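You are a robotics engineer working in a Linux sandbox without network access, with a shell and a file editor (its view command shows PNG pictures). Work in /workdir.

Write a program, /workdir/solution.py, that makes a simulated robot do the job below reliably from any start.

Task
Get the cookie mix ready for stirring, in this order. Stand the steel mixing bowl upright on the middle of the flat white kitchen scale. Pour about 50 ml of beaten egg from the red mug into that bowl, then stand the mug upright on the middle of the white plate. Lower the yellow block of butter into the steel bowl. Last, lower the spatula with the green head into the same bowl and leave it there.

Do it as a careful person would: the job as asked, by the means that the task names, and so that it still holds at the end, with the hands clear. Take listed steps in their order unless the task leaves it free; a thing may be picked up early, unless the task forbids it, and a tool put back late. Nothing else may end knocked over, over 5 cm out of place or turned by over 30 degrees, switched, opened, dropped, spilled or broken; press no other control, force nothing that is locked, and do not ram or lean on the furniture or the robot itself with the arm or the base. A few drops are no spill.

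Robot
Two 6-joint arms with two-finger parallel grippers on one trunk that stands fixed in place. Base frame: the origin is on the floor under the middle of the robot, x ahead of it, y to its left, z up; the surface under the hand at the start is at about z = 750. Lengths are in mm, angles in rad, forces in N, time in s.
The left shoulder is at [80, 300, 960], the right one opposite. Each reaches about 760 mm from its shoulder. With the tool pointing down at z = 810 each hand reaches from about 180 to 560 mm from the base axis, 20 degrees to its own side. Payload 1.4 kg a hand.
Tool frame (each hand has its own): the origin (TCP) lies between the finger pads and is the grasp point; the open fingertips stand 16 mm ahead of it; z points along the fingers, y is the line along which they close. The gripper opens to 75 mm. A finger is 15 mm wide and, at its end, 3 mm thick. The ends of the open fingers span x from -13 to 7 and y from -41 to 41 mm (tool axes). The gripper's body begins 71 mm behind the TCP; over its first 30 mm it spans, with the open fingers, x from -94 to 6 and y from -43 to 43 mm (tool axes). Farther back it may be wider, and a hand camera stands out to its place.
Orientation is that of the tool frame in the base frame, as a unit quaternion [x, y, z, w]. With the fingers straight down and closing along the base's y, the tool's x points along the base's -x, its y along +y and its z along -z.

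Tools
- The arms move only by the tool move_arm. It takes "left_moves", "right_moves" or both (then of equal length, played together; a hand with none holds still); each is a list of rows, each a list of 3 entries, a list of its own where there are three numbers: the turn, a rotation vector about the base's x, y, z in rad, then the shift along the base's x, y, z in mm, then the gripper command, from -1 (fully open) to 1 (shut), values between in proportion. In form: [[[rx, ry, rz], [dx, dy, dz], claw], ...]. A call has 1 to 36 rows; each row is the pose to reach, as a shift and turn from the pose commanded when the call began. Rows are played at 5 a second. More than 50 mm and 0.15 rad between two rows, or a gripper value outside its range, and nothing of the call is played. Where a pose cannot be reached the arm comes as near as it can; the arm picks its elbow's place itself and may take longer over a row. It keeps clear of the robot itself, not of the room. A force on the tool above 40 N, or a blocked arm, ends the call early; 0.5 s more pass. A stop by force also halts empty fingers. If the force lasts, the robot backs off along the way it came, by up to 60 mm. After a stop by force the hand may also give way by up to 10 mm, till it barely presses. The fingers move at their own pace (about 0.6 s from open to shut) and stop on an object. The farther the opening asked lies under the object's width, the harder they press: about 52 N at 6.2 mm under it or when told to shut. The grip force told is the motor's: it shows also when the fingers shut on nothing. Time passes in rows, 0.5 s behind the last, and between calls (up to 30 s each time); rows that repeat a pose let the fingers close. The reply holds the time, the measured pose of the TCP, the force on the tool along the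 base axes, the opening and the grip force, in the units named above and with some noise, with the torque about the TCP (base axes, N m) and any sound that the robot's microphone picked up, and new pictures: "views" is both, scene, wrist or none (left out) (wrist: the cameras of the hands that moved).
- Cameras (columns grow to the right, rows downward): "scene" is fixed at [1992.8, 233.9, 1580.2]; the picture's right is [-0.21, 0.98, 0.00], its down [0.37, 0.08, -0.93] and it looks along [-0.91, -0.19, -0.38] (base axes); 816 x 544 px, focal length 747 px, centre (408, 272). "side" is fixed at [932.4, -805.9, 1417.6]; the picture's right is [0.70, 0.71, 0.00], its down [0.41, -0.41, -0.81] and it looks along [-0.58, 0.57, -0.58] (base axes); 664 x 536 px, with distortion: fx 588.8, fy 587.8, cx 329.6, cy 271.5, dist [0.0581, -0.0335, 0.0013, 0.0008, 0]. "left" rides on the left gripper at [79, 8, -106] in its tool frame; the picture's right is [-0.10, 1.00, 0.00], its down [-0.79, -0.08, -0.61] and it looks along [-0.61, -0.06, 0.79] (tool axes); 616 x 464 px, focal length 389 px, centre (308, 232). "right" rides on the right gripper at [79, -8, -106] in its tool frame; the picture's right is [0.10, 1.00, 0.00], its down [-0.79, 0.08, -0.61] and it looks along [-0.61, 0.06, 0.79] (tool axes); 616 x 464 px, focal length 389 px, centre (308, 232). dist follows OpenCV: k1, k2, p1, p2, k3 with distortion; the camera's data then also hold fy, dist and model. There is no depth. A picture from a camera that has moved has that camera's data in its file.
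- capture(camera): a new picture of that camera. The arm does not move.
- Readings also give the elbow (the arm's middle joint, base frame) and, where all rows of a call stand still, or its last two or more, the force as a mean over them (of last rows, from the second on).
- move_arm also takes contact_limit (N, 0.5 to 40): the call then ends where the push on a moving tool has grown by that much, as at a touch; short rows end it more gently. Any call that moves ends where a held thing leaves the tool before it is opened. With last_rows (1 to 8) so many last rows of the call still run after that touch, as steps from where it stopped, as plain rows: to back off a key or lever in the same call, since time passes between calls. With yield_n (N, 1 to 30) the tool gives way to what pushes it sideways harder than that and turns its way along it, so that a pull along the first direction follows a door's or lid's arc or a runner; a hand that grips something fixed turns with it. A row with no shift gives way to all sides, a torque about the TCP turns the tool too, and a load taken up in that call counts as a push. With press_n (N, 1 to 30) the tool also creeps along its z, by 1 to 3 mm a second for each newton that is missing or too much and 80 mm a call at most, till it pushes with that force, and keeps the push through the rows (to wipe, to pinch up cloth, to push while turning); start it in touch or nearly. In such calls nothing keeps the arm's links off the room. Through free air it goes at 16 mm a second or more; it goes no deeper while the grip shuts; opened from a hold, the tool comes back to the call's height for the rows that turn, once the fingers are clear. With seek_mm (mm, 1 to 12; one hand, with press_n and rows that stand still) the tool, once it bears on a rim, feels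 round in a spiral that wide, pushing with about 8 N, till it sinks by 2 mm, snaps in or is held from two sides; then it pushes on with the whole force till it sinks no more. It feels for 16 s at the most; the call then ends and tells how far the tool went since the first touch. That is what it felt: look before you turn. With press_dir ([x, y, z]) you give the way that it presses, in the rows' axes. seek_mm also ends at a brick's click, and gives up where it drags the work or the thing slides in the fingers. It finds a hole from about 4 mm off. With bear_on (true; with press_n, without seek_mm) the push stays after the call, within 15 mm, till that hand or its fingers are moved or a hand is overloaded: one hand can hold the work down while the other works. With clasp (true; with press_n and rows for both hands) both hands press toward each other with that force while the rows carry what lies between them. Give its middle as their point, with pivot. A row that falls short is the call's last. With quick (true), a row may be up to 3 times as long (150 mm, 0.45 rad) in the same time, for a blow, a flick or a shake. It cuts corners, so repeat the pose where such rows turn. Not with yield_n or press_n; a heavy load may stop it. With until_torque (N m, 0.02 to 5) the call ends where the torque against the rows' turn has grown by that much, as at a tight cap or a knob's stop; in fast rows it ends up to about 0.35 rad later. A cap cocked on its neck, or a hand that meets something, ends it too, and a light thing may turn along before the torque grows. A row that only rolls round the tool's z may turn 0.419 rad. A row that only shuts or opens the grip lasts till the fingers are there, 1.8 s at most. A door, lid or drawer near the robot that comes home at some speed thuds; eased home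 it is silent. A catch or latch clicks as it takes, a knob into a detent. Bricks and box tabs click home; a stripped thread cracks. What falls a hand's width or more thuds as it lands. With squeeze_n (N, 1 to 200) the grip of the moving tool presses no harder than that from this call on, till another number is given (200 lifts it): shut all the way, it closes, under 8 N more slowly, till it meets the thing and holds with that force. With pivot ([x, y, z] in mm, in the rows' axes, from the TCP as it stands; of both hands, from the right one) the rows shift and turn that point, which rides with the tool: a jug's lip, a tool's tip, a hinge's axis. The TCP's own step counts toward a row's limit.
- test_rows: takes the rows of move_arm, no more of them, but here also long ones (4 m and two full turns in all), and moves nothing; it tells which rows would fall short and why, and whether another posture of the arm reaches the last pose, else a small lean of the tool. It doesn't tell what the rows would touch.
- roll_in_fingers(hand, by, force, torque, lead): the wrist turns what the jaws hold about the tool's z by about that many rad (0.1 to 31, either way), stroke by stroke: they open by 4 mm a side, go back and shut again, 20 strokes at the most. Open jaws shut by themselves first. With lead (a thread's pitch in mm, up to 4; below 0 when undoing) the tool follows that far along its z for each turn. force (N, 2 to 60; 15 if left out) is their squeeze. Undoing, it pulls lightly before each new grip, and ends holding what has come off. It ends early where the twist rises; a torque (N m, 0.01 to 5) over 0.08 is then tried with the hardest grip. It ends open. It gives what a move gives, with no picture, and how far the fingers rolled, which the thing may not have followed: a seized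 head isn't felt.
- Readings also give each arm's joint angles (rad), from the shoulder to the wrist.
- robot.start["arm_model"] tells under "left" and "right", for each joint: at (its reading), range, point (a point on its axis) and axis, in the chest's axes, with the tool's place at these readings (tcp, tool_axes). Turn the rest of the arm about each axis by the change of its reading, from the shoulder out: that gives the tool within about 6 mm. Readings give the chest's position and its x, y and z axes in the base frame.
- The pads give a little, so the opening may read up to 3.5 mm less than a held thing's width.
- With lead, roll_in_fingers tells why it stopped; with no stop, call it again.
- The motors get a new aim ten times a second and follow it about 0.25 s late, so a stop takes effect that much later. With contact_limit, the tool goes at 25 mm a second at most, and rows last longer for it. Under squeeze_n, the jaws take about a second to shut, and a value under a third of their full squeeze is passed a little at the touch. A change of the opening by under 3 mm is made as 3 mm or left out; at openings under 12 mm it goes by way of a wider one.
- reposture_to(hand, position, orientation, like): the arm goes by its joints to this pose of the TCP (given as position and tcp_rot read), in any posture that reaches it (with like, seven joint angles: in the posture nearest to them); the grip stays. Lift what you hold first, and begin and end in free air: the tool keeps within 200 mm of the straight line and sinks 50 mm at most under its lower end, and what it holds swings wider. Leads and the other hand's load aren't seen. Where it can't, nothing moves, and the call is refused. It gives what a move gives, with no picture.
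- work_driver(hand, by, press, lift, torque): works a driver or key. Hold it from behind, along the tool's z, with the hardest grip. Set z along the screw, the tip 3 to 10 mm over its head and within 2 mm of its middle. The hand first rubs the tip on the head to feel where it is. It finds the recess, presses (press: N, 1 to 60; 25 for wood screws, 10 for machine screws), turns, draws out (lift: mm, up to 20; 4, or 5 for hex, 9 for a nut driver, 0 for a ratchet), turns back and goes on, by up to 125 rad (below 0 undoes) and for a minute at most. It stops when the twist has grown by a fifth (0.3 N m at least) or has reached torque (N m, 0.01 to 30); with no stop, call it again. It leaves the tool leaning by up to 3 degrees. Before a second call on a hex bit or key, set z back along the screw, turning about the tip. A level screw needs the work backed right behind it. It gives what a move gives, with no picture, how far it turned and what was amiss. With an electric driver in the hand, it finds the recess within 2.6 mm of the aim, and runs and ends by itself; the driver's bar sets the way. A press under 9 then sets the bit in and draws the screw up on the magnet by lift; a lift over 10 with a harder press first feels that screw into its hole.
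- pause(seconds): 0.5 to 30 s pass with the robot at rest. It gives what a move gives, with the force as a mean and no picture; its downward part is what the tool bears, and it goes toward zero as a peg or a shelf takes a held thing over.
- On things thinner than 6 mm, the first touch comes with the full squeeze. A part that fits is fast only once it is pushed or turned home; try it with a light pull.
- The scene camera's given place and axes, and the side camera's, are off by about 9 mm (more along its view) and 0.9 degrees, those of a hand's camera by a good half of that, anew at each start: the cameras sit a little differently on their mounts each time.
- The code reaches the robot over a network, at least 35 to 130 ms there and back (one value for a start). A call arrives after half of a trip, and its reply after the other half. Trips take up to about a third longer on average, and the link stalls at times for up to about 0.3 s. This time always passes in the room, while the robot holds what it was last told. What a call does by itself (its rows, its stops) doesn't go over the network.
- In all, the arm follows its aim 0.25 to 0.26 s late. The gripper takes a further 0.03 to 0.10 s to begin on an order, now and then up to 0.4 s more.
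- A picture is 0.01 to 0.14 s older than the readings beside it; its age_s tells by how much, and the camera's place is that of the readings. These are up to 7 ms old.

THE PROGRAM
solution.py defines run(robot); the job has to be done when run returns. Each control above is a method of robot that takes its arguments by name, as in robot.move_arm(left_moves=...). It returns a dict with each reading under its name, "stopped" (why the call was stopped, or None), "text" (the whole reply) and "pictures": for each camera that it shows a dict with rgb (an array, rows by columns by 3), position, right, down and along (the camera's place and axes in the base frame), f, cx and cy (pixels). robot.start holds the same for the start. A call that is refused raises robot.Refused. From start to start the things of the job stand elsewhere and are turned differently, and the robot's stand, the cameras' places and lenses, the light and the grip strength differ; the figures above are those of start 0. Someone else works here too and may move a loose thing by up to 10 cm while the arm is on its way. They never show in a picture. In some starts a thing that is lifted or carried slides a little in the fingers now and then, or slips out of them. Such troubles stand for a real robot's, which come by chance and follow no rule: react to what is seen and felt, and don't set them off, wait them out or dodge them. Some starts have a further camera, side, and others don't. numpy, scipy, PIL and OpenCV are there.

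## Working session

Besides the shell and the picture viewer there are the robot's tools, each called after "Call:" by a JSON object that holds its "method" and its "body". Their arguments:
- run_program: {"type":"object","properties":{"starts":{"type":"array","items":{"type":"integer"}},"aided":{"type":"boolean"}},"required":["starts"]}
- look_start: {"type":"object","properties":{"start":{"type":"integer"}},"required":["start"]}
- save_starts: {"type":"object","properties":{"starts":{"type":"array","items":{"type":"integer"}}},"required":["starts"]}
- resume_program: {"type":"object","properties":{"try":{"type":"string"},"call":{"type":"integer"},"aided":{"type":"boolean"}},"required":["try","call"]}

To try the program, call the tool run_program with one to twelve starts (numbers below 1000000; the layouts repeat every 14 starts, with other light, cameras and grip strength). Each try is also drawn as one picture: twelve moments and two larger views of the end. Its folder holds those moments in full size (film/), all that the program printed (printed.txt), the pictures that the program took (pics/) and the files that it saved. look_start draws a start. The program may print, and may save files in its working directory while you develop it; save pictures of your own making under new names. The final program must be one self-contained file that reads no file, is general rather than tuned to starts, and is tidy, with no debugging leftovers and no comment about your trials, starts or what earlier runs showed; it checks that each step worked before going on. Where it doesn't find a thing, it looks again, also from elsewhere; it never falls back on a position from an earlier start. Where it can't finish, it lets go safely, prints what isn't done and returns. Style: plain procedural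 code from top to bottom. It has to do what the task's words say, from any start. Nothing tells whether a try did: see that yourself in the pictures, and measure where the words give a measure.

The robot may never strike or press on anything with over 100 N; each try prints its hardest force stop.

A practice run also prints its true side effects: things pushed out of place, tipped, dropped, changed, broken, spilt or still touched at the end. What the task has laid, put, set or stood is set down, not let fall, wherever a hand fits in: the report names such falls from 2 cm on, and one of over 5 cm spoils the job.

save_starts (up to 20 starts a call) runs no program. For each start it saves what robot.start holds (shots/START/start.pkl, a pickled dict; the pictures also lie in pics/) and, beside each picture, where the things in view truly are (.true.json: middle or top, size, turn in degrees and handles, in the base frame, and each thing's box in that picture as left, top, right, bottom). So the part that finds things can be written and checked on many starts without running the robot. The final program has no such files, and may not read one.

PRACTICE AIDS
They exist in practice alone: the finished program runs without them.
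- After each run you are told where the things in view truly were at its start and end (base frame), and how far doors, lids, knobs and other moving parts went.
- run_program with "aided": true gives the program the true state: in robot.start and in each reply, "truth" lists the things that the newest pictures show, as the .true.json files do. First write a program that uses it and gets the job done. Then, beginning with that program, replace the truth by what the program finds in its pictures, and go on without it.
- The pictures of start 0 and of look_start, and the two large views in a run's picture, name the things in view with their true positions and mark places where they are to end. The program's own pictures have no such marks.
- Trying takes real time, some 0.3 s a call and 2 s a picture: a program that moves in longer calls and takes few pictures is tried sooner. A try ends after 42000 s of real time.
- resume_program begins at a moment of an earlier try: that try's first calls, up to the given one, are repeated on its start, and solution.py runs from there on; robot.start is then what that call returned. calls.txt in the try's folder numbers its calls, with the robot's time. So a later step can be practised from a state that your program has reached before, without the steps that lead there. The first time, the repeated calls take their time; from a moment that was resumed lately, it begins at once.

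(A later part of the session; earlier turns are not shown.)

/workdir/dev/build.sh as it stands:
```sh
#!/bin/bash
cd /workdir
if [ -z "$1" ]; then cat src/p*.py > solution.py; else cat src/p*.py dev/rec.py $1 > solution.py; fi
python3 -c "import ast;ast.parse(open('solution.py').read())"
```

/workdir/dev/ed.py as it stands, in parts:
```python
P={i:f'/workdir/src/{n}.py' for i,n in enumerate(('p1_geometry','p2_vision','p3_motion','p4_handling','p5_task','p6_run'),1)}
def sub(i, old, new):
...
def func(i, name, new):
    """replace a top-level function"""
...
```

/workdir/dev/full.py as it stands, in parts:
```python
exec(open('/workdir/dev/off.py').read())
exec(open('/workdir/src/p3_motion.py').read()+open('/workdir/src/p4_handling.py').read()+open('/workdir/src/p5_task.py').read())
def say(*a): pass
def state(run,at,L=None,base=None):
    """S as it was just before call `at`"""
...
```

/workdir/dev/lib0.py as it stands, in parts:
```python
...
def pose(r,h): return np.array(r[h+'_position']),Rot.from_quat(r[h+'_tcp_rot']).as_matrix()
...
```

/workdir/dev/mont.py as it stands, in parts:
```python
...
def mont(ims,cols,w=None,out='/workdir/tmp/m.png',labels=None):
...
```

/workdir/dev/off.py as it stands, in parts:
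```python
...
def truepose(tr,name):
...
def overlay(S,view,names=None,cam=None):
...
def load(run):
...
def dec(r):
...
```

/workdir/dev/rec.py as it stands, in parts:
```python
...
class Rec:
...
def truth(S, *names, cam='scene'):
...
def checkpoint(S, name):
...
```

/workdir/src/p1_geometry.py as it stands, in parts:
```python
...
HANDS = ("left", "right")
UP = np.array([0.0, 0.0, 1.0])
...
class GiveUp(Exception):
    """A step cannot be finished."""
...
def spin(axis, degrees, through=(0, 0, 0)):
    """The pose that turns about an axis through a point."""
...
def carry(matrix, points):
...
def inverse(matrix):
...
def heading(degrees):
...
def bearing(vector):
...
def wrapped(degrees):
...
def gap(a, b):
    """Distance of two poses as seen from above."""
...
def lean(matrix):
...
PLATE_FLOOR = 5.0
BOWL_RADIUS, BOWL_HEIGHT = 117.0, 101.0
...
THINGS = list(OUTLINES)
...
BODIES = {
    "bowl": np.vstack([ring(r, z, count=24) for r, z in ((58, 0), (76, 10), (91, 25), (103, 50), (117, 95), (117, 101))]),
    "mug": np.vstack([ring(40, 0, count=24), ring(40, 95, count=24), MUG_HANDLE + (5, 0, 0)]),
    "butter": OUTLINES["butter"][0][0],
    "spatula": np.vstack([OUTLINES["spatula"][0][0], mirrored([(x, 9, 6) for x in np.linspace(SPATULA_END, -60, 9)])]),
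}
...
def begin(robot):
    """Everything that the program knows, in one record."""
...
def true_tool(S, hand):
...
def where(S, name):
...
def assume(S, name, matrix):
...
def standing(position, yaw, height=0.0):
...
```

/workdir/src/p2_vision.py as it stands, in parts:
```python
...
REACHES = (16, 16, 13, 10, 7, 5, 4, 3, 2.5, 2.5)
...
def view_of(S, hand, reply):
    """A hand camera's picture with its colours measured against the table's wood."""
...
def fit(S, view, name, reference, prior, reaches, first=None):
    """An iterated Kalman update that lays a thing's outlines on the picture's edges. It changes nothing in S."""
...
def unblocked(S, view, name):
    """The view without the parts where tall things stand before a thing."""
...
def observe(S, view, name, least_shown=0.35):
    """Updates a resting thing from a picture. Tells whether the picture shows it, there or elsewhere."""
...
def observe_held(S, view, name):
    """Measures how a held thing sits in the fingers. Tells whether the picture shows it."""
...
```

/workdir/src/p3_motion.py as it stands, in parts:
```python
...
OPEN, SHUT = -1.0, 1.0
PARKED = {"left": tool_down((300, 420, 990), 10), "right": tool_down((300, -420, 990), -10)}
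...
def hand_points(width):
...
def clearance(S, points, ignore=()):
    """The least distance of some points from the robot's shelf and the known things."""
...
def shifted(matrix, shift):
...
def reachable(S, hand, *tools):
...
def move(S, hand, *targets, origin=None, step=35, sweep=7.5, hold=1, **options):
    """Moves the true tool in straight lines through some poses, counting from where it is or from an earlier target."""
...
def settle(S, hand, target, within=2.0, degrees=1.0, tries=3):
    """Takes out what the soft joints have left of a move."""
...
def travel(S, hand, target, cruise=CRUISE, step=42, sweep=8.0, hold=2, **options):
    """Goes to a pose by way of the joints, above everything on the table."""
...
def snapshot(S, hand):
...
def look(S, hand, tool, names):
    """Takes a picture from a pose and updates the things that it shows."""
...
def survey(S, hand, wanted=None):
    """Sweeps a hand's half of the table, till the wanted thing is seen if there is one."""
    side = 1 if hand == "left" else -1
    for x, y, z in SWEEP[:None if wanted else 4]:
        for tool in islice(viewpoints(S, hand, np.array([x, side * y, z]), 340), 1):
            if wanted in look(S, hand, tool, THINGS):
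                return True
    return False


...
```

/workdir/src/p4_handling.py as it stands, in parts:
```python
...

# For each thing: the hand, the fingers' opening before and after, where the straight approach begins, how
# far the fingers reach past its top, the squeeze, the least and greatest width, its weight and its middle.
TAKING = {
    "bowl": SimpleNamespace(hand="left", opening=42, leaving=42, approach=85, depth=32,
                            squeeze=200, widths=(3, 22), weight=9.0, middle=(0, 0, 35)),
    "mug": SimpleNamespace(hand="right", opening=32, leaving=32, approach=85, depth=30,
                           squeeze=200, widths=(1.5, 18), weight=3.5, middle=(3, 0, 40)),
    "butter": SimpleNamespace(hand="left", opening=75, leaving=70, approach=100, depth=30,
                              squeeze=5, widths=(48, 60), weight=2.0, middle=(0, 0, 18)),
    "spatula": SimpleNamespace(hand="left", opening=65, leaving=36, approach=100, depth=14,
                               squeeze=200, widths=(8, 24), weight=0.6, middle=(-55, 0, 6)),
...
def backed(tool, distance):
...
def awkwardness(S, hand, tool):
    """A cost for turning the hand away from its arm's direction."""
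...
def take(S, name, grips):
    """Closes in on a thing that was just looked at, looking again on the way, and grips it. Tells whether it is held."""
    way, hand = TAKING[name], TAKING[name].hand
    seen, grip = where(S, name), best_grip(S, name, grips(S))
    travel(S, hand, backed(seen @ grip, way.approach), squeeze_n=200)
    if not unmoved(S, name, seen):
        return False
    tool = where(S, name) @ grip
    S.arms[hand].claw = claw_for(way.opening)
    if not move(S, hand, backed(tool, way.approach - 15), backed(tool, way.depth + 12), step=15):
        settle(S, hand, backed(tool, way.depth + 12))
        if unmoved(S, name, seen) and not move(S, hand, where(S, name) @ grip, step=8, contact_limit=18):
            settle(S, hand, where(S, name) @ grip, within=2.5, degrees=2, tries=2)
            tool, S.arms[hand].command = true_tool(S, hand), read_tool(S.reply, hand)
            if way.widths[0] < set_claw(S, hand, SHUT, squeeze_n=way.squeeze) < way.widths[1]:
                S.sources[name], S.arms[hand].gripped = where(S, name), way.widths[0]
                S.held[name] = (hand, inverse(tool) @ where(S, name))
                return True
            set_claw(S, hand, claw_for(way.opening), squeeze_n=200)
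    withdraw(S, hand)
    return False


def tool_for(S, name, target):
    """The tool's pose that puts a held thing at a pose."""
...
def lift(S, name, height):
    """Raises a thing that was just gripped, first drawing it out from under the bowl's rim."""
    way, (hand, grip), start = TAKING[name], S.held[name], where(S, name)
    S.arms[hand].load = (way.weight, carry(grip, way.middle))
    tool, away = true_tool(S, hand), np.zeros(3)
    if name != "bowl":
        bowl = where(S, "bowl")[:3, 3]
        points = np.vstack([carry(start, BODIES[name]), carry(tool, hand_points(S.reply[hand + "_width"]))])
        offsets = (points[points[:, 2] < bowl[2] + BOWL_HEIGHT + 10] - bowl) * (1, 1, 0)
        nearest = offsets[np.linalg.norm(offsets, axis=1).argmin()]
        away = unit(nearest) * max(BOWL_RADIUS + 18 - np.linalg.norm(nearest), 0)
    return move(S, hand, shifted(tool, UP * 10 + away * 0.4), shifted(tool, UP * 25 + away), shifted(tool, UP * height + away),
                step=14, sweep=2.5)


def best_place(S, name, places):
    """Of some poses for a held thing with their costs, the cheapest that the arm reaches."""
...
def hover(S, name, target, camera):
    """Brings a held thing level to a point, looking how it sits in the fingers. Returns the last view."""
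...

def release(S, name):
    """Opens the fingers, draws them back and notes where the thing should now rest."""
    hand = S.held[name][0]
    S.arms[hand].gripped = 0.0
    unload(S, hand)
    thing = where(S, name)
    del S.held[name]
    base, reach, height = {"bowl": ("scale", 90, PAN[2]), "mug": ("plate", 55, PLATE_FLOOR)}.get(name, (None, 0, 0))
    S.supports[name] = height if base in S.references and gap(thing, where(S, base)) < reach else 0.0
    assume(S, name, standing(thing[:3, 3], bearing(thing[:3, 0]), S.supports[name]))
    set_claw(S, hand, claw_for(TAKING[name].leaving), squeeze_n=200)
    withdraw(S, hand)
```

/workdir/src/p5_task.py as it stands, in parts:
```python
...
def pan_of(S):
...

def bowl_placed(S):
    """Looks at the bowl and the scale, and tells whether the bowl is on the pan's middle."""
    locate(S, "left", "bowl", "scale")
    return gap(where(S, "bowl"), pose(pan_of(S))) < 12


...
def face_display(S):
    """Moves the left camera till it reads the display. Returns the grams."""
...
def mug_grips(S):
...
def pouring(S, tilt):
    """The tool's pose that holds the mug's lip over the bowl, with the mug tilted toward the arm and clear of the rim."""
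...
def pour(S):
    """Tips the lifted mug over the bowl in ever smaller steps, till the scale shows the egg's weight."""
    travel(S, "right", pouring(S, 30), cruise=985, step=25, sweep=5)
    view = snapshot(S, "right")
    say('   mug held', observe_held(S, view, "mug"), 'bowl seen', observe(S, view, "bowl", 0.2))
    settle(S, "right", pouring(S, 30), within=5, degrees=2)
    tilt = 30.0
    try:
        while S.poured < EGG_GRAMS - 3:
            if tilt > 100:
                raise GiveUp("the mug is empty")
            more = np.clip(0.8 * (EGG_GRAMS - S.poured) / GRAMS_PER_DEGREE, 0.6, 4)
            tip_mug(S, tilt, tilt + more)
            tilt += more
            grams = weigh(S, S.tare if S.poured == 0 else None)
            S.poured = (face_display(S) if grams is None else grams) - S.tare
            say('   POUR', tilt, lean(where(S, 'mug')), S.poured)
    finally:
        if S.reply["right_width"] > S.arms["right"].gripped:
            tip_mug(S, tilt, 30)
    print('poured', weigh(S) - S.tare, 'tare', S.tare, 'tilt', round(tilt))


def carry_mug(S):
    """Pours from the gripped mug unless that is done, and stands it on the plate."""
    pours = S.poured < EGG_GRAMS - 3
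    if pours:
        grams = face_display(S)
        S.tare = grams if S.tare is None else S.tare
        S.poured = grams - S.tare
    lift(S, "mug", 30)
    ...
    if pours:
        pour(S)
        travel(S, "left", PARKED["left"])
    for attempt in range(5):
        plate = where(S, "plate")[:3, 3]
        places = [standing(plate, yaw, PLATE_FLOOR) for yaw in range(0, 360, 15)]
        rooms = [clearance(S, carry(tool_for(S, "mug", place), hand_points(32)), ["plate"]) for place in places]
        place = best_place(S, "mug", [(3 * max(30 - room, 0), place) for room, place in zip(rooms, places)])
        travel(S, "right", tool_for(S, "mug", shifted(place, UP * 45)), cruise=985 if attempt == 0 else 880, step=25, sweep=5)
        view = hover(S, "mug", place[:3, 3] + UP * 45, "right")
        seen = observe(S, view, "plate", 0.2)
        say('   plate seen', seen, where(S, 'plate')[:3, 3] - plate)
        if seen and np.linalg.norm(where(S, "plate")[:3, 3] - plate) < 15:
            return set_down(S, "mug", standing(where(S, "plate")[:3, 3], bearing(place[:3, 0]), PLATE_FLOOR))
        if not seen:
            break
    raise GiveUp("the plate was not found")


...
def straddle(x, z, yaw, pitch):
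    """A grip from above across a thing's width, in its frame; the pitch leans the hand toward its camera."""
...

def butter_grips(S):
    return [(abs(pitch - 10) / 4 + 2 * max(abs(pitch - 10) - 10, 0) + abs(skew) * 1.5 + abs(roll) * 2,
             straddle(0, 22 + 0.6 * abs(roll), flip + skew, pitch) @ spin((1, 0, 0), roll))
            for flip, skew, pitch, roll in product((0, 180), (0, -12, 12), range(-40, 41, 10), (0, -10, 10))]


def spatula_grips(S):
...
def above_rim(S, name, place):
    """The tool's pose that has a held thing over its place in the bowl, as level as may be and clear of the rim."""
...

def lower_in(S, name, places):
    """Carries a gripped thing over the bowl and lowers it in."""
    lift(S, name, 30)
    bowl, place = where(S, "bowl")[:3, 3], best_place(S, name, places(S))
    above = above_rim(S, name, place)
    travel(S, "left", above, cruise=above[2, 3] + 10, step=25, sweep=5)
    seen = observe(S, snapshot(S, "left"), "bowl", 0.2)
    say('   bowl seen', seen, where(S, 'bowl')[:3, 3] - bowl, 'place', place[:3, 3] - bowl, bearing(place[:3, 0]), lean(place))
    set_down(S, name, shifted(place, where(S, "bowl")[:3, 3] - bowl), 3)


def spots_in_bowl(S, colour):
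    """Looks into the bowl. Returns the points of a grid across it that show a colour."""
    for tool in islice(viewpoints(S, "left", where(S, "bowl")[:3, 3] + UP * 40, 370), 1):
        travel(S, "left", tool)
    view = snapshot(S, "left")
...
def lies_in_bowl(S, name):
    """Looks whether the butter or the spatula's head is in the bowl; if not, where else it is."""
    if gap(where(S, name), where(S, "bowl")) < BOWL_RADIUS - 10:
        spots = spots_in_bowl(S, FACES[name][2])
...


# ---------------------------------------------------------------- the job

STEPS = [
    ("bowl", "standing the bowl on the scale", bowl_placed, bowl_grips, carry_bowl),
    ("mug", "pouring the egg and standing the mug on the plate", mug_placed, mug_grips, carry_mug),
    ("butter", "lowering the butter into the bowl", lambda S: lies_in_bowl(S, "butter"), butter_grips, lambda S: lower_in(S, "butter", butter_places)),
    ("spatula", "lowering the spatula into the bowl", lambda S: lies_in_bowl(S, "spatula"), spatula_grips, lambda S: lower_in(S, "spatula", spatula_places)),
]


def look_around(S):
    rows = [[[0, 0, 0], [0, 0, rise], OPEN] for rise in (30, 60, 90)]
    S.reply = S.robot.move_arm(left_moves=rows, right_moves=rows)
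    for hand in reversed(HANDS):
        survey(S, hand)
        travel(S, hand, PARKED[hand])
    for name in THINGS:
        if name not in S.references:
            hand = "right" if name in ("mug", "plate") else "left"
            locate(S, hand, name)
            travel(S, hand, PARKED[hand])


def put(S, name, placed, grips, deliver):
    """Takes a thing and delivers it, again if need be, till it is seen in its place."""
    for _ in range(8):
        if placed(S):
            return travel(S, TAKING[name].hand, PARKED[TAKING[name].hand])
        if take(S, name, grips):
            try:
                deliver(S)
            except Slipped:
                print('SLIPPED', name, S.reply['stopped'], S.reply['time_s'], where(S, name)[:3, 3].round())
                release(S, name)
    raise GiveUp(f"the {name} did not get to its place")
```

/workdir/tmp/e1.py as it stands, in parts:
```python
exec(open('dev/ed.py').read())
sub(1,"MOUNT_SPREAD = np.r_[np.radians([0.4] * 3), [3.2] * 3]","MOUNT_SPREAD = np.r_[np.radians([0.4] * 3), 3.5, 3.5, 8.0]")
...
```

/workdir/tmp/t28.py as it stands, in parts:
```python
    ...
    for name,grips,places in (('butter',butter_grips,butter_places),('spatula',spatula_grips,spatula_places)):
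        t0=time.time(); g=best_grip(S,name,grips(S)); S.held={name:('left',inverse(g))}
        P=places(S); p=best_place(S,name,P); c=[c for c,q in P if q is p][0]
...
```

View /workdir/tmp/m.png

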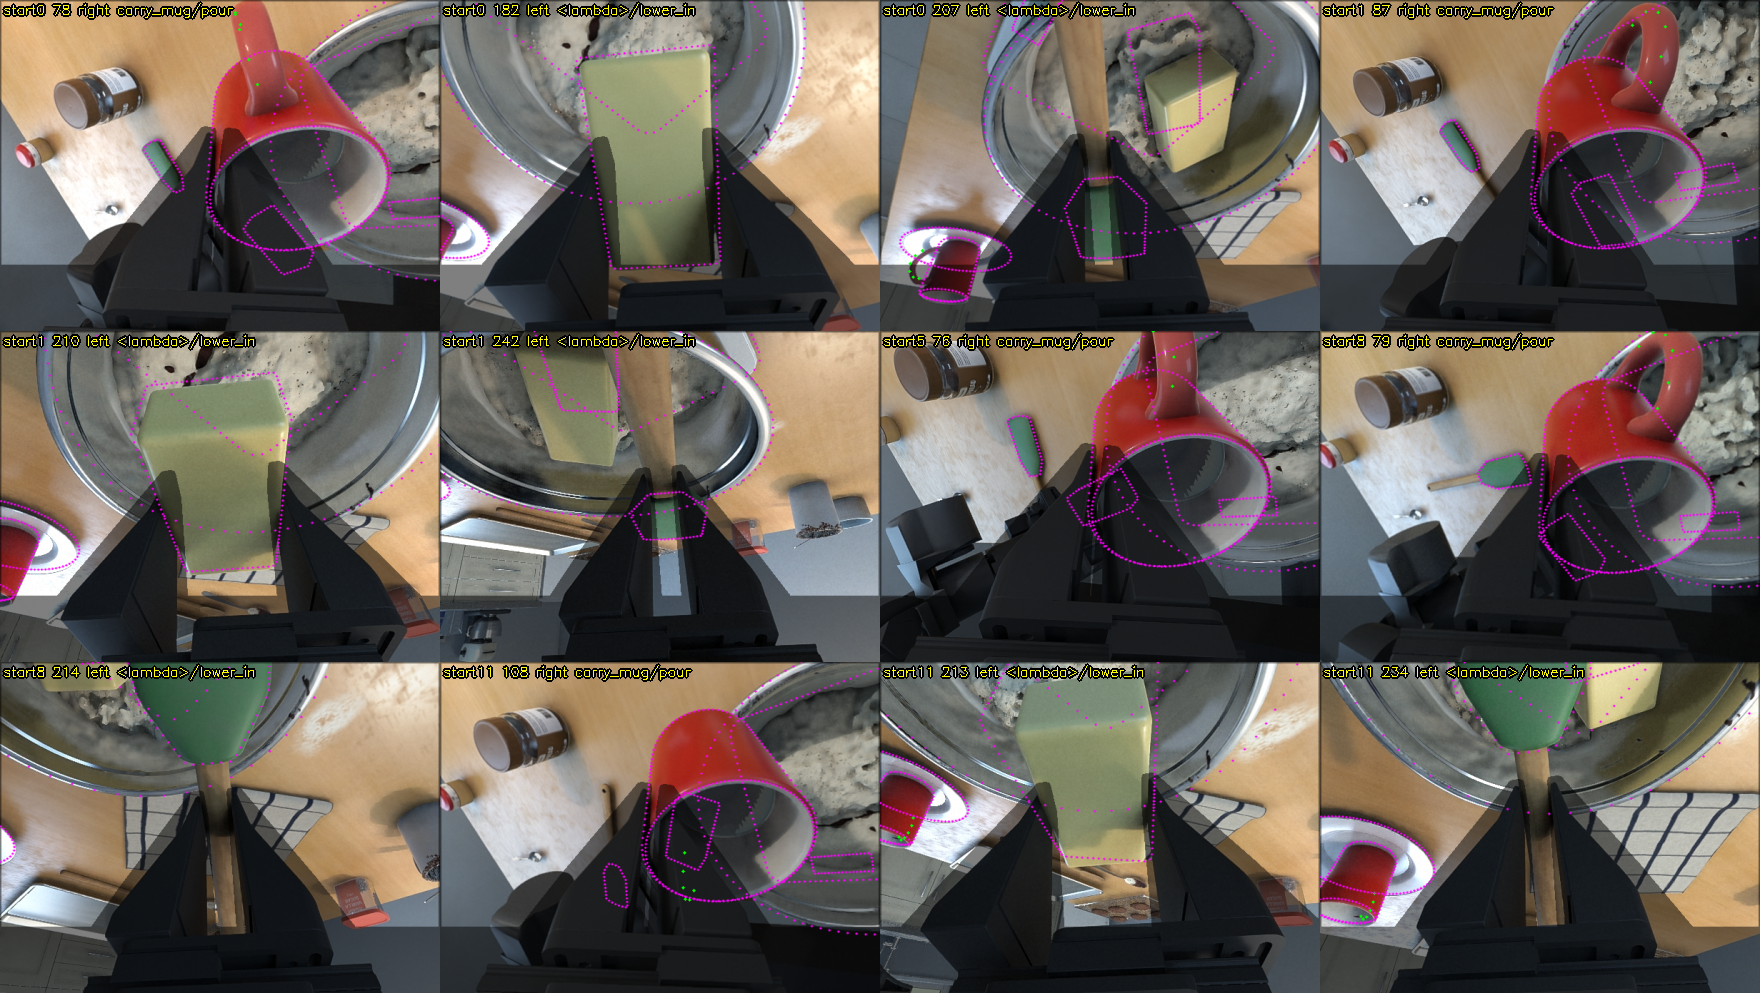

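```bash
cd /workdir && cat > tmp/t36.py <<'E'
exec(open('/workdir/dev/full.py').read())
for run,ns in (('013_start0',(78,182,207)),('013_start1',(87,210,242)),('013_start5',(76,185,207)),('013_start8',(79,185,214)),('013_start11',(108,213,234)),('012_start3',(82,192,213))):
    L=load(run)
    for n in ns:
        S=state(run,n,L); r=dec([x for x in L if x[0]==n][0][3]); h=list(r['pictures'])[0]; v=unblocked(S,view_of(S,h,r),'bowl'); out=[]
        for sh in ((0,0),(40,0),(-40,0),(0,40),(0,-40)):
            f=fit(S,v,'bowl',shifted(S.references['bowl'],(*sh,0)),(S.mean,S.cover),REACHES[1:])
            out.append('     none      ' if f is None else f'{f.shown:.2f} {f.match:.2f} {f.strain:5.1f}')
        print(run,n,h,' | '.join(out))
E
python3 tmp/t36.py
```

```text
013_start0 78 right 0.12 0.60   0.4 |      none       |      none       |      none       |      none      
013_start0 182 left 0.28 0.94   5.5 |      none       |      none       |      none       |      none      
013_start0 207 left 0.37 0.93   2.7 | 0.42 0.12   0.6 | 0.47 0.27   2.3 | 0.26 0.19   3.4 | 0.63 0.14   0.6
013_start1 87 right      none       |      none       |      none       |      none       |      none      
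013_start1 210 left      none       |      none       |      none       |      none       | 0.37 0.27  17.1
013_start1 242 left 0.42 0.92   3.0 | 0.68 0.12   0.3 | 0.25 0.37   1.2 | 0.38 0.09   1.0 | 0.46 0.31   5.9
013_start5 76 right      none       |      none       |      none       |      none       |      none      
013_start5 185 left 0.21 1.00   0.1 |      none       |      none       |      none       |      none      
013_start5 207 left 0.38 0.91   0.9 | 0.69 0.10   0.7 | 0.23 0.21   2.8 | 0.31 0.38   0.8 | 0.43 0.15   1.2
013_start8 79 right      none       |      none       |      none       |      none       |      none      
013_start8 185 left 0.25 1.00   0.1 |      none       |      none       |      none       |      none      
013_start8 214 left 0.11 1.00   0.2 |      none       |      none       |      none       |      none      
013_start11 108 right 0.12 0.60   0.2 |      none       |      none       |      none       |      none      
013_start11 213 left 0.17 0.95   8.4 |      none       |      none       |      none       | 0.22 0.62  24.6
013_start11 234 left 0.17 0.95   3.0 |      none       |      none       |      none       |      none      
012_start3 82 right      none       |      none       |      none       |      none       |      none      
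012_start3 192 left 0.25 0.93   0.3 |      none       |      none       |      none       |      none      
012_start3 213 left 0.57 0.97   3.9 |      none       |      none       |      none       | 0.55 0.14   0.3
```

```bash
cd /workdir && cat > tmp/t36.py <<'E'
exec(open('/workdir/dev/full.py').read())
ims=[]
for run in ('013_start0','013_start1','013_start5','013_start8','013_start11','012_start3'):
    L=load(run); W=[x[0] for x in L if x[1]=='capture' and 'weigh' in x[5] and 'pour' in x[5]]
    for n in (W[0],W[-8]):
        S=state(run,n,L); r=dec([x for x in L if x[0]==n][0][3]); h=list(r['pictures'])[0]; v0=view_of(S,h,r); out=[]
        for name in ('bowl','scale'):
          v=unblocked(S,v0,name)
          for sh in ((0,0),(40,0)):
            f=fit(S,v,name,shifted(S.references[name],(*sh,0)),(S.mean,S.cover),REACHES[1:])
            out.append('     none      ' if f is None else f'{f.shown:.2f} {f.match:.2f} {f.strain:5.1f}')
        print(run,n,h,' | '.join(out)); ims.append(overlay(S,unblocked(S,v0,'bowl')))
mont(ims,4,440)
E
python3 tmp/t36.py
```

```text
013_start0 82 left 0.20 0.88   1.0 |      none       | 0.52 0.90   1.4 | 0.39 0.32   2.0
013_start0 138 left 0.19 0.74   0.9 |      none       | 0.52 0.89   1.4 | 0.39 0.34   1.9
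013_start1 91 left 0.15 0.94   0.1 |      none       | 0.62 0.60   0.9 | 0.49 0.34   3.9
013_start1 162 left 0.16 0.95   0.0 |      none       | 0.63 0.65   1.1 | 0.49 0.42   4.1
013_start5 80 left 0.18 0.86   0.3 |      none       | 0.53 0.88   1.4 | 0.35 0.36   2.0
013_start5 145 left 0.18 0.82   0.3 |      none       | 0.54 0.88   1.4 | 0.35 0.37   1.9
013_start8 85 left 0.18 0.86   0.3 |      none       | 0.52 0.87   2.0 | 0.35 0.36   1.0
013_start8 141 left 0.18 0.86   0.4 |      none       | 0.52 0.87   2.0 | 0.35 0.36   1.3
013_start11 112 left 0.17 0.90   0.4 |      none       | 0.52 0.91   2.5 | 0.36 0.36   1.8
013_start11 168 left 0.17 0.95   0.3 |      none       | 0.52 0.91   2.6 | 0.38 0.38   1.7
012_start3 87 left 0.20 0.79   0.6 |      none       | 0.54 0.89   1.4 | 0.39 0.38   2.3
012_start3 152 left 0.19 0.78   0.6 |      none       | 0.54 0.85   1.6 | 0.39 0.40   2.5
```

View /workdir/tmp/m.png

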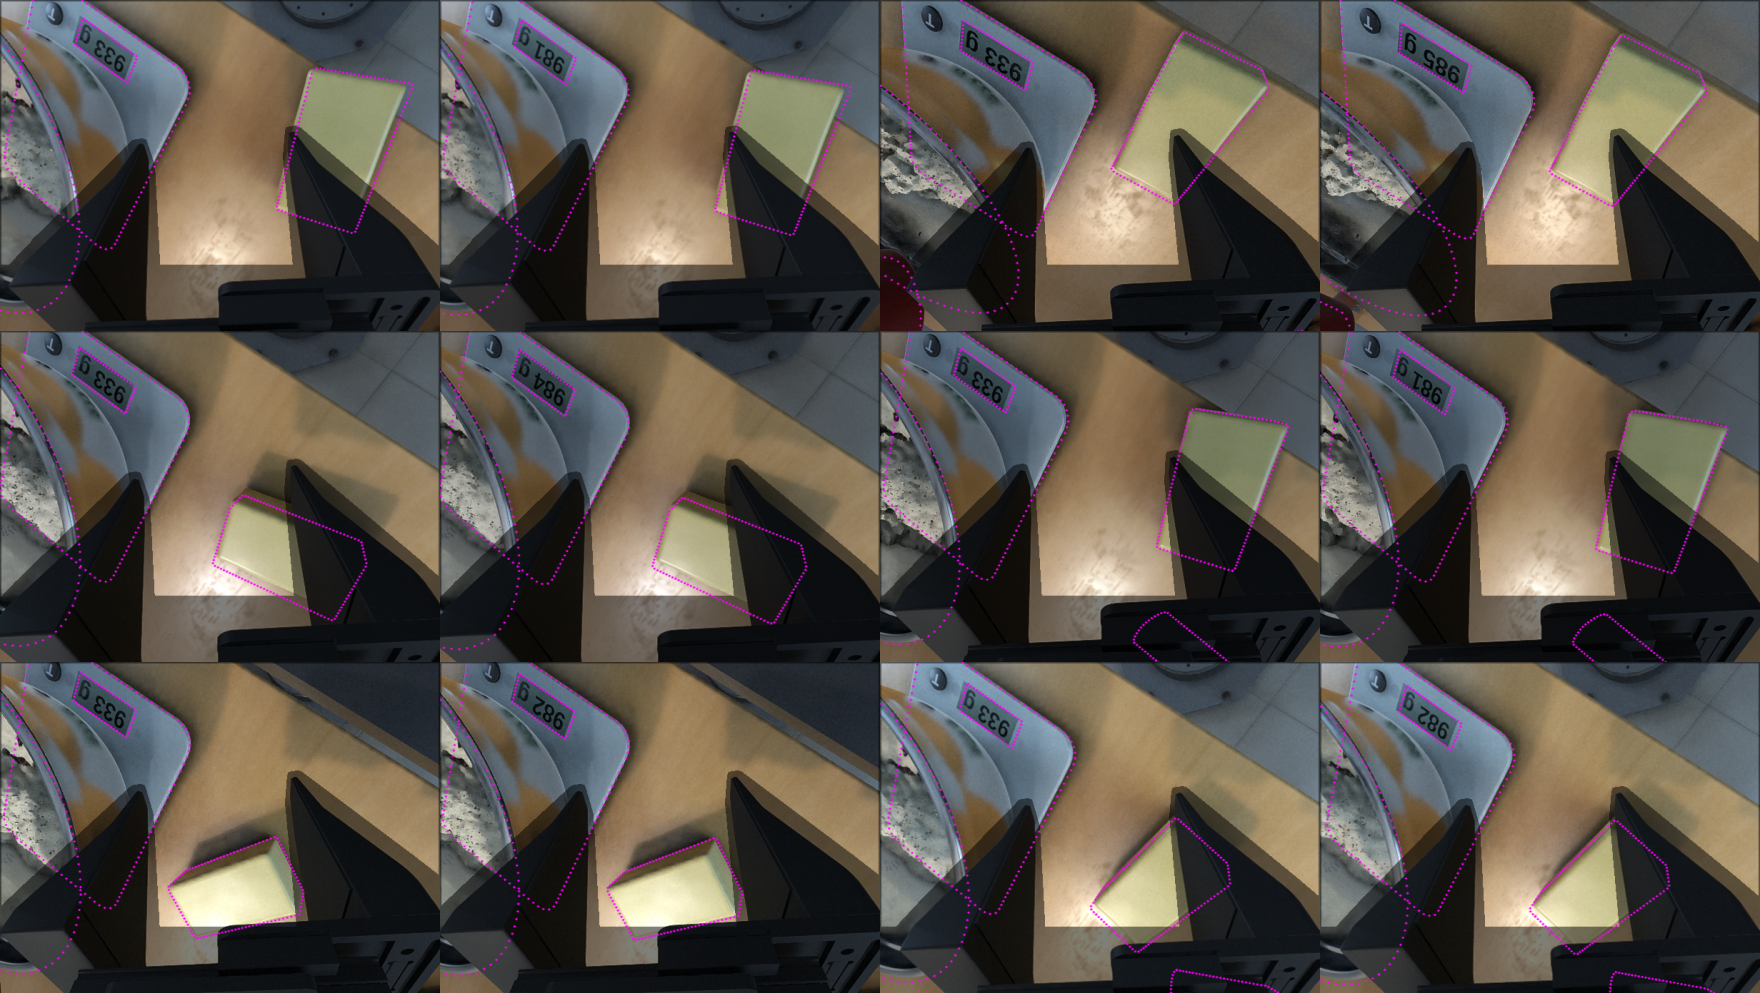

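```bash
cd /workdir && cat > tmp/e2.py <<'E'
exec(open('dev/ed.py').read())
sub(3,"""            if wanted in look(S, hand, tool, THINGS):""","""            if wanted in look(S, hand, tool, [wanted] if wanted else THINGS):""")
sub(4,"""# For each thing: the hand, the fingers' opening before and after, where the straight approach begins, how
# far the fingers reach past its top, the squeeze, the least and greatest width, its weight and its middle.""",
"""# For each thing: the hand, the fingers' opening before and after, where the straight approach begins, how far the
# fingers reach past its top, the height of carrying, the squeeze, the least and greatest width, its weight and middle.""")
sub(4,"approach=85, depth=32,","approach=85, depth=32, cruise=870,")
sub(4,"approach=85, depth=30,","approach=85, depth=30, cruise=985,")
sub(4,"opening=75, leaving=70, approach=100, depth=30,","opening=72, leaving=68, approach=100, depth=30, cruise=930,")
sub(4,"approach=100, depth=14,","approach=100, depth=14, cruise=930,")
func(4,'best_grip','''
def room_for(S, name, tool):
    """How far the opened hand stays from everything else on its way to a grip of a thing."""
    points = hand_points(TAKING[name].opening)
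    return clearance(S, np.vstack([carry(backed(tool, back), points) for back in (0, 25, 50, 80)]), [name])


def best_grip(S, name, grips):
    """Of some grips with their costs, the cheapest that the arm reaches, counting nearness to other things."""
    way, thing = TAKING[name], where(S, name)
    rooms = [room_for(S, name, thing @ grip) for _, grip in grips]
    rated = [(cost + awkwardness(S, way.hand, thing @ grip) + 3 * max(22 - room, 0) + 6 * max(6 - room, 0), grip)
             for room, (cost, grip) in zip(rooms, grips) if room > -8]
    for _, grip in sorted(rated, key=lambda entry: entry[0]):
        if reachable(S, way.hand, thing @ grip, backed(thing @ grip, way.approach)):
            return grip
    raise GiveUp(f"the hand does not get at the {name}")
''')
func(4,'unmoved','''
def unmoved(S, view, name, seen):
    """Tells whether a thing is still where it was seen. Failing twice to make it out at one place is put down to the view."""
    if observe(S, view, name, 0.15):
        say('   unmoved', gap(seen, where(S, name)))
        return gap(seen, where(S, name)) < 12 and seen[:3, 0] @ where(S, name)[:3, 0] > 0.95
    say('   UNSEEN', name)
    before, S.unseen = S.unseen, seen
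    return before is not None and gap(before, seen) < 8
''')
sub(4,"if not unmoved(S, name, seen):","if not unmoved(S, snapshot(S, hand), name, seen):")
sub(4,"if unmoved(S, name, seen) and not","if unmoved(S, snapshot(S, hand), name, seen) and not")
sub(4,"""                S.sources[name], S.arms[hand].gripped = where(S, name), way.widths[0]
                S.held[name] = (hand, inverse(tool) @ where(S, name))
""","""                S.held[name], S.arms[hand].gripped = (hand, inverse(tool) @ where(S, name)), way.widths[0]
""")
sub(4,"""    return move(S, hand, shifted(tool, UP * 10 + away * 0.4), shifted(tool, UP * 25 + away), shifted(tool, UP * height + away),
                step=14, sweep=2.5)
""","""    S.sources[name] = shifted(start, away)
    move(S, hand, shifted(tool, UP * 10 + away * 0.4), shifted(tool, UP * 25 + away), shifted(tool, UP * height + away), step=14, sweep=2.5)
""")
sub(4,"""    assume(S, name, standing(thing[:3, 3], bearing(thing[:3, 0]), S.supports[name]))
""","""    assume(S, name, thing if base is None and over_bowl(S, thing) else standing(thing[:3, 3], bearing(thing[:3, 0]), S.supports[name]))
""")
sub(4,'''def release(S, name):''','''def over_bowl(S, matrix):
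    return gap(matrix, where(S, "bowl")) < BOWL_RADIUS - 10


def release(S, name):''')
s=open(P[4]).read().rstrip('\n')+'''


def put_back(S, name):
    """Sets a held thing down where it was lifted from."""
    hand = S.held[name][0]
    if S.arms[hand].load is None:
        return release(S, name)
    travel(S, hand, tool_for(S, name, shifted(S.sources[name], UP * 36)), cruise=TAKING[name].cruise, step=20, sweep=4)
    set_down(S, name, S.sources[name])
'''
open(P[4],'w').write(s)

sub(5,'''def bowl_placed(S):''','''def slide_bowl(S):
    """Slides the gripped bowl to the middle of the pan that it stands on."""
    target = shifted(true_tool(S, "left"), (pan_of(S) - where(S, "bowl")[:3, 3]) * (1, 1, 0))
    move(S, "left", target, step=6)
    settle(S, "left", target)
    release(S, "bowl")


def deliver_bowl(S):
    (slide_bowl if S.supports["bowl"] > 0 else carry_bowl)(S)


def bowl_placed(S):''')
sub(5,'''    travel(S, "right", pouring(S, 30), cruise=985, step=25, sweep=5)
    view = snapshot(S, "right")
    say('   mug held', observe_held(S, view, "mug"), 'bowl seen', observe(S, view, "bowl", 0.2))
''','''    lifted, carefully = true_tool(S, "right"), dict(cruise=TAKING["mug"].cruise, step=25, sweep=5)
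    travel(S, "right", pouring(S, 30), **carefully)
    if not observe(S, snapshot(S, "left"), "bowl", 0.08):
        say('   BOWL NOT SEEN')
        travel(S, "right", shifted(lifted, UP * 140), **carefully)
        locate(S, "left", "bowl", "scale")
        face_display(S)
        travel(S, "right", pouring(S, 30), **carefully)
    say('   mug held', observe_held(S, snapshot(S, "right"), "mug"))
''')
sub(5,'''    for attempt in range(5):
        plate = where(S, "plate")[:3, 3]
        places = [standing(plate, yaw, PLATE_FLOOR) for yaw in range(0, 360, 15)]
''','''    for cruise in (TAKING["mug"].cruise, 880, 880):
        plate = where(S, "plate")
        places = [standing(plate[:3, 3], yaw, PLATE_FLOOR) for yaw in range(0, 360, 15)]
''')
sub(5,"cruise=985 if attempt == 0 else 880, step=25","cruise=cruise, step=25")
sub(5,'''        view = hover(S, "mug", place[:3, 3] + UP * 45, "right")
        seen = observe(S, view, "plate", 0.2)
        say('   plate seen', seen, where(S, 'plate')[:3, 3] - plate)
        if seen and np.linalg.norm(where(S, "plate")[:3, 3] - plate) < 15:
            return set_down(S, "mug", standing(where(S, "plate")[:3, 3], bearing(place[:3, 0]), PLATE_FLOOR))
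        if not seen:
            break
    raise GiveUp("the plate was not found")
''','''        if unmoved(S, hover(S, "mug", place[:3, 3] + UP * 45, "right"), "plate", plate):
            return set_down(S, "mug", standing(where(S, "plate")[:3, 3], bearing(place[:3, 0]), PLATE_FLOOR))
        if gap(plate, where(S, "plate")) < 1:
            break
    put_back(S, "mug")
''')
func(5,'butter_grips','''
def butter_grips(S):
    return [(abs(pitch - 10) / 4 + 2 * max(abs(pitch - 10) - 10, 0) + abs(skew) * 1.5 + abs(roll) * 2 + abs(x) * 1.5,
             straddle(x, 22 + 0.6 * abs(roll), flip + skew, pitch) @ spin((1, 0, 0), roll))
            for x, flip, skew, pitch, roll in product((0, -12, 12), (0, 180), (0, -14, 14), range(-30, 41, 10), (0, -10, 10))]
''')
func(5,'lower_in','''
def lower_in(S, name, places):
    """Carries a gripped thing over the bowl and lowers it in."""
    lift(S, name, 30)
    for again in (False, True):
        bowl, place = where(S, "bowl")[:3, 3], best_place(S, name, places(S))
        above = above_rim(S, name, place)
        travel(S, "left", above, cruise=above[2, 3] + 10, step=25, sweep=5)
        if observe(S, snapshot(S, "left"), "bowl", 0.08) or again:
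            break
        say('   BOWL NOT SEEN')
        locate(S, "left", "bowl")
    say('   bowl', where(S, 'bowl')[:3, 3] - bowl, 'place', place[:3, 3] - bowl, bearing(place[:3, 0]), lean(place))
    set_down(S, name, shifted(place, where(S, "bowl")[:3, 3] - bowl), 3)
''')
sub(5,'''    if gap(where(S, name), where(S, "bowl")) < BOWL_RADIUS - 10:''','''    if over_bowl(S, where(S, name)):''')
s=open(P[5]).read(); a=s.index('# ---------------------------------------------------------------- the job')
open(P[5],'w').write(s[:a]+'''def with_bowl_placed(S):
    """The record as it will be once the bowl stands on the scale."""
    return SimpleNamespace(**dict(vars(S), references=dict(S.references, bowl=pose(pan_of(S)))))


def butter_roomy(S):
    """Tells whether the hand will get at the butter once the bowl is on the scale; if in doubt, it looks."""
    def roomy():
        later = with_bowl_placed(S)
        tools = [where(S, "butter") @ grip for cost, grip in butter_grips(S) if cost < 30]
        return any(room_for(later, "butter", tool) > 14 and reachable(S, "left", tool, backed(tool, 100)) for tool in tools)

    if not roomy():
        locate(S, "left", "butter", "scale", "spatula")
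    return roomy()


def shift_butter(S):
    """Sets the gripped butter down nearby, where the hand has room both now and with the bowl on the scale."""
    lift(S, "butter", 30)
    start, rated = S.sources["butter"], []
    for distance, direction, swing in product((25, 50, 75), range(0, 360, 30), range(-45, 46, 15)):
        place = standing(start[:3, 3] + distance * heading(direction), bearing(start[:3, 0]) + swing)
        room = min(min(room_for(scene, "butter", tool_for(S, "butter", place)), 2 * clearance(scene, carry(place, BODIES["butter"])))
                   for scene in (S, with_bowl_placed(S)))
        rated.append((3 * max(32 - room, 0) + distance / 8 + abs(swing) / 10, place))
    set_down(S, "butter", best_place(S, "butter", rated), 3)


''')
open(P[6],'w').write('''# ---------------------------------------------------------------- the job
# A step: the thing, the check that it is in place, its grips, and what is done with it once it is held.

MAKE_ROOM = ("butter", butter_roomy, butter_grips, shift_butter)
STEPS = {
    "standing the bowl on the scale": ("bowl", bowl_placed, bowl_grips, deliver_bowl),
    "pouring the egg and standing the mug on the plate": ("mug", mug_placed, mug_grips, carry_mug),
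    "lowering the butter into the bowl":
        ("butter", lambda S: lies_in_bowl(S, "butter"), butter_grips, lambda S: lower_in(S, "butter", butter_places)),
    "lowering the spatula into the bowl":
        ("spatula", lambda S: lies_in_bowl(S, "spatula"), spatula_grips, lambda S: lower_in(S, "spatula", spatula_places)),
}


def look_around(S):
    """Finds all the things, each hand looking over its half of the table."""
    rows = [[[0, 0, 0], [0, 0, rise], OPEN] for rise in (30, 60, 90)]
    S.reply = S.robot.move_arm(left_moves=rows, right_moves=rows)
    for hand in reversed(HANDS):
        survey(S, hand)
        travel(S, hand, PARKED[hand])
    for name in THINGS:
        if name not in S.references:
            hand = "right" if name in ("mug", "plate") else "left"
            locate(S, hand, name)
            travel(S, hand, PARKED[hand])


def put(S, name, placed, grips, deliver):
    """Takes a thing and delivers it, again if need be, till it is seen in its place."""
    for _ in range(8):
        if placed(S):
            return travel(S, TAKING[name].hand, PARKED[TAKING[name].hand])
        if take(S, name, grips):
            try:
                deliver(S)
            except Slipped:
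                print('SLIPPED', name, S.reply['stopped'], S.reply['time_s'], where(S, name)[:3, 3].round())
                release(S, name)
    raise GiveUp(f"the {name} did not get to its place")


def let_go(S):
    """Puts back what is held and takes the hands away."""
    for name in list(S.held):
        try:
            put_back(S, name)
        except Slipped:
            release(S, name)
    for hand in HANDS:
        travel(S, hand, PARKED[hand])


def run(robot):
    S, undone = begin(robot), list(STEPS)
    try:
        look_around(S)
        checkpoint(S, 'survey')
        put(S, *MAKE_ROOM)
        for title, step in STEPS.items():
            put(S, *step)
            undone.remove(title)
            truth(S, step[0]); checkpoint(S, step[0])
        for title in list(STEPS)[:2]:
            undone.append(title)
            put(S, *STEPS[title])
            undone.remove(title)
        print(f"All steps are done, with {S.poured} g of egg in the bowl.")
    except (GiveUp, robot.Refused) as trouble:
        print(f"Stopped: {trouble}. Not done: {'; '.join(undone)}.")
        let_go(S)
''')
E
python3 tmp/e2.py && cat > tmp/body.py <<'E'
_run = run
def run(robot):
    _run(Rec(robot)); print('t', DEVS.reply['time_s'])
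E
dev/build.sh tmp/body.py; sed -i "s#open('/workdir/src/p5_task.py').read())#open('/workdir/src/p5_task.py').read()+open('/workdir/src/p6_run.py').read())#" dev/full.py
cat > tmp/t37.py <<'E'
exec(open('/workdir/dev/full.py').read())
import json
S0=state('012_start8',197)
def locate(*a): pass
def lift(S,n,h): S.sources[n]=where0
def set_down(S,n,p,k): global got; got=p
for k in range(14):
    tr=json.load(open(glob.glob(f'/workdir/shots/{k}/pics/*scene.true.json')[0])); tr=tr if isinstance(tr,list) else tr['things']
    S=S0; S.held={}; S.mean[:]=0; S.references={n:truepose(tr,n) for n in THINGS}
    t0=time.time(); ok=butter_roomy(S); out=[k,ok,round(time.time()-t0,1)]
    if not ok:
        where0=where(S,'butter'); g=best_grip(S,'butter',butter_grips(S)); out+=['first room',round(room_for(S,'butter',where0@g))]
        S.held={'butter':('left',inverse(g))}; t0=time.time(); shift_butter(S); S.held={}; S.references['butter']=got
        out+=['shift',(got-where0)[:2,3].round(),round(wrapped(bearing(got[:3,0])-bearing(where0[:3,0]))),round(time.time()-t0,1),butter_roomy(S)]
    later=with_bowl_placed(S); t0=time.time(); g=best_grip(later,'butter',butter_grips(S))
    out+=['| room',round(room_for(later,'butter',where(S,'butter')@g)),'x',g[0,3],'yaw',round(bearing(-g[:3,0])),'pitch',round(np.degrees(np.arcsin(-g[2,0]))),'roll',round(np.degrees(np.arcsin(g[2,1]))),round(time.time()-t0,1)]
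    g=best_grip(later,'mug',mug_grips(S)); out+=['| mug room',round(room_for(later,'mug',where(S,'mug')@g))]
    print(*out)
E
python3 tmp/t37.py
```

```text
0 True 0.1 | room 20 x 0.0 yaw 0 pitch -10 roll 0 0.3 | mug room 26
1 False 0.3 first room 21 shift [38. 65.] 0 0.5 True | room 37 x 0.0 yaw 0 pitch 10 roll 0 0.3 | mug room 79
2 True 0.1 | room 12 x 0.0 yaw 180 pitch 10 roll 0 0.3 | mug room 48
3 True 0.1 | room 26 x 0.0 yaw 0 pitch 10 roll -10 0.3 | mug room 51
4 True 0.1 | room 26 x 0.0 yaw 180 pitch 10 roll -10 0.3 | mug room 45
5 True 0.0 | room 26 x 0.0 yaw 180 pitch 10 roll 0 0.3 | mug room 27
6 True 0.1 | room 16 x 0.0 yaw 0 pitch 30 roll 0 0.3 | mug room 37
7 True 0.0 | room 19 x 0.0 yaw 0 pitch 0 roll 0 0.3 | mug room 40
8 True 0.1 | room 24 x 0.0 yaw 0 pitch -10 roll 0 0.3 | mug room 86
9 True 0.1 | room 16 x 0.0 yaw 0 pitch 10 roll -10 0.3 | mug room 22
10 True 0.0 | room 20 x 0.0 yaw 0 pitch -10 roll 0 0.3 | mug room 36
11 False 0.1 first room 13 shift [-25.  43.] -30 0.5 True | room 29 x 0.0 yaw 180 pitch 10 roll 0 0.3 | mug room 65
12 True 0.1 | room 24 x 0.0 yaw 0 pitch 10 roll 0 0.3 | mug room 21
13 True 0.1 | room 20 x 0.0 yaw 180 pitch 20 roll 0 0.3 | mug room 74
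```

```bash
cd /workdir && cat > tmp/e3.py <<'E'
exec(open('dev/ed.py').read())
sub(6,'MAKE_ROOM = ("butter", butter_roomy, butter_grips, shift_butter)\n','')
sub(6,'put(S, *MAKE_ROOM)','make_room(S)')
sub(6,'def run(robot):','''def make_room(S):
    """Moves the butter aside if the bowl is going to bar the way to it. The job goes on even if that fails."""
    try:
        put(S, "butter", butter_roomy, butter_grips, shift_butter)
    except GiveUp:
        let_go(S)


def run(robot):''')
E
python3 tmp/e3.py; dev/build.sh tmp/body.py; python3 -m pyflakes solution.py 2>&1 | head
```

```text
python3.13: No module named pyflakes
```

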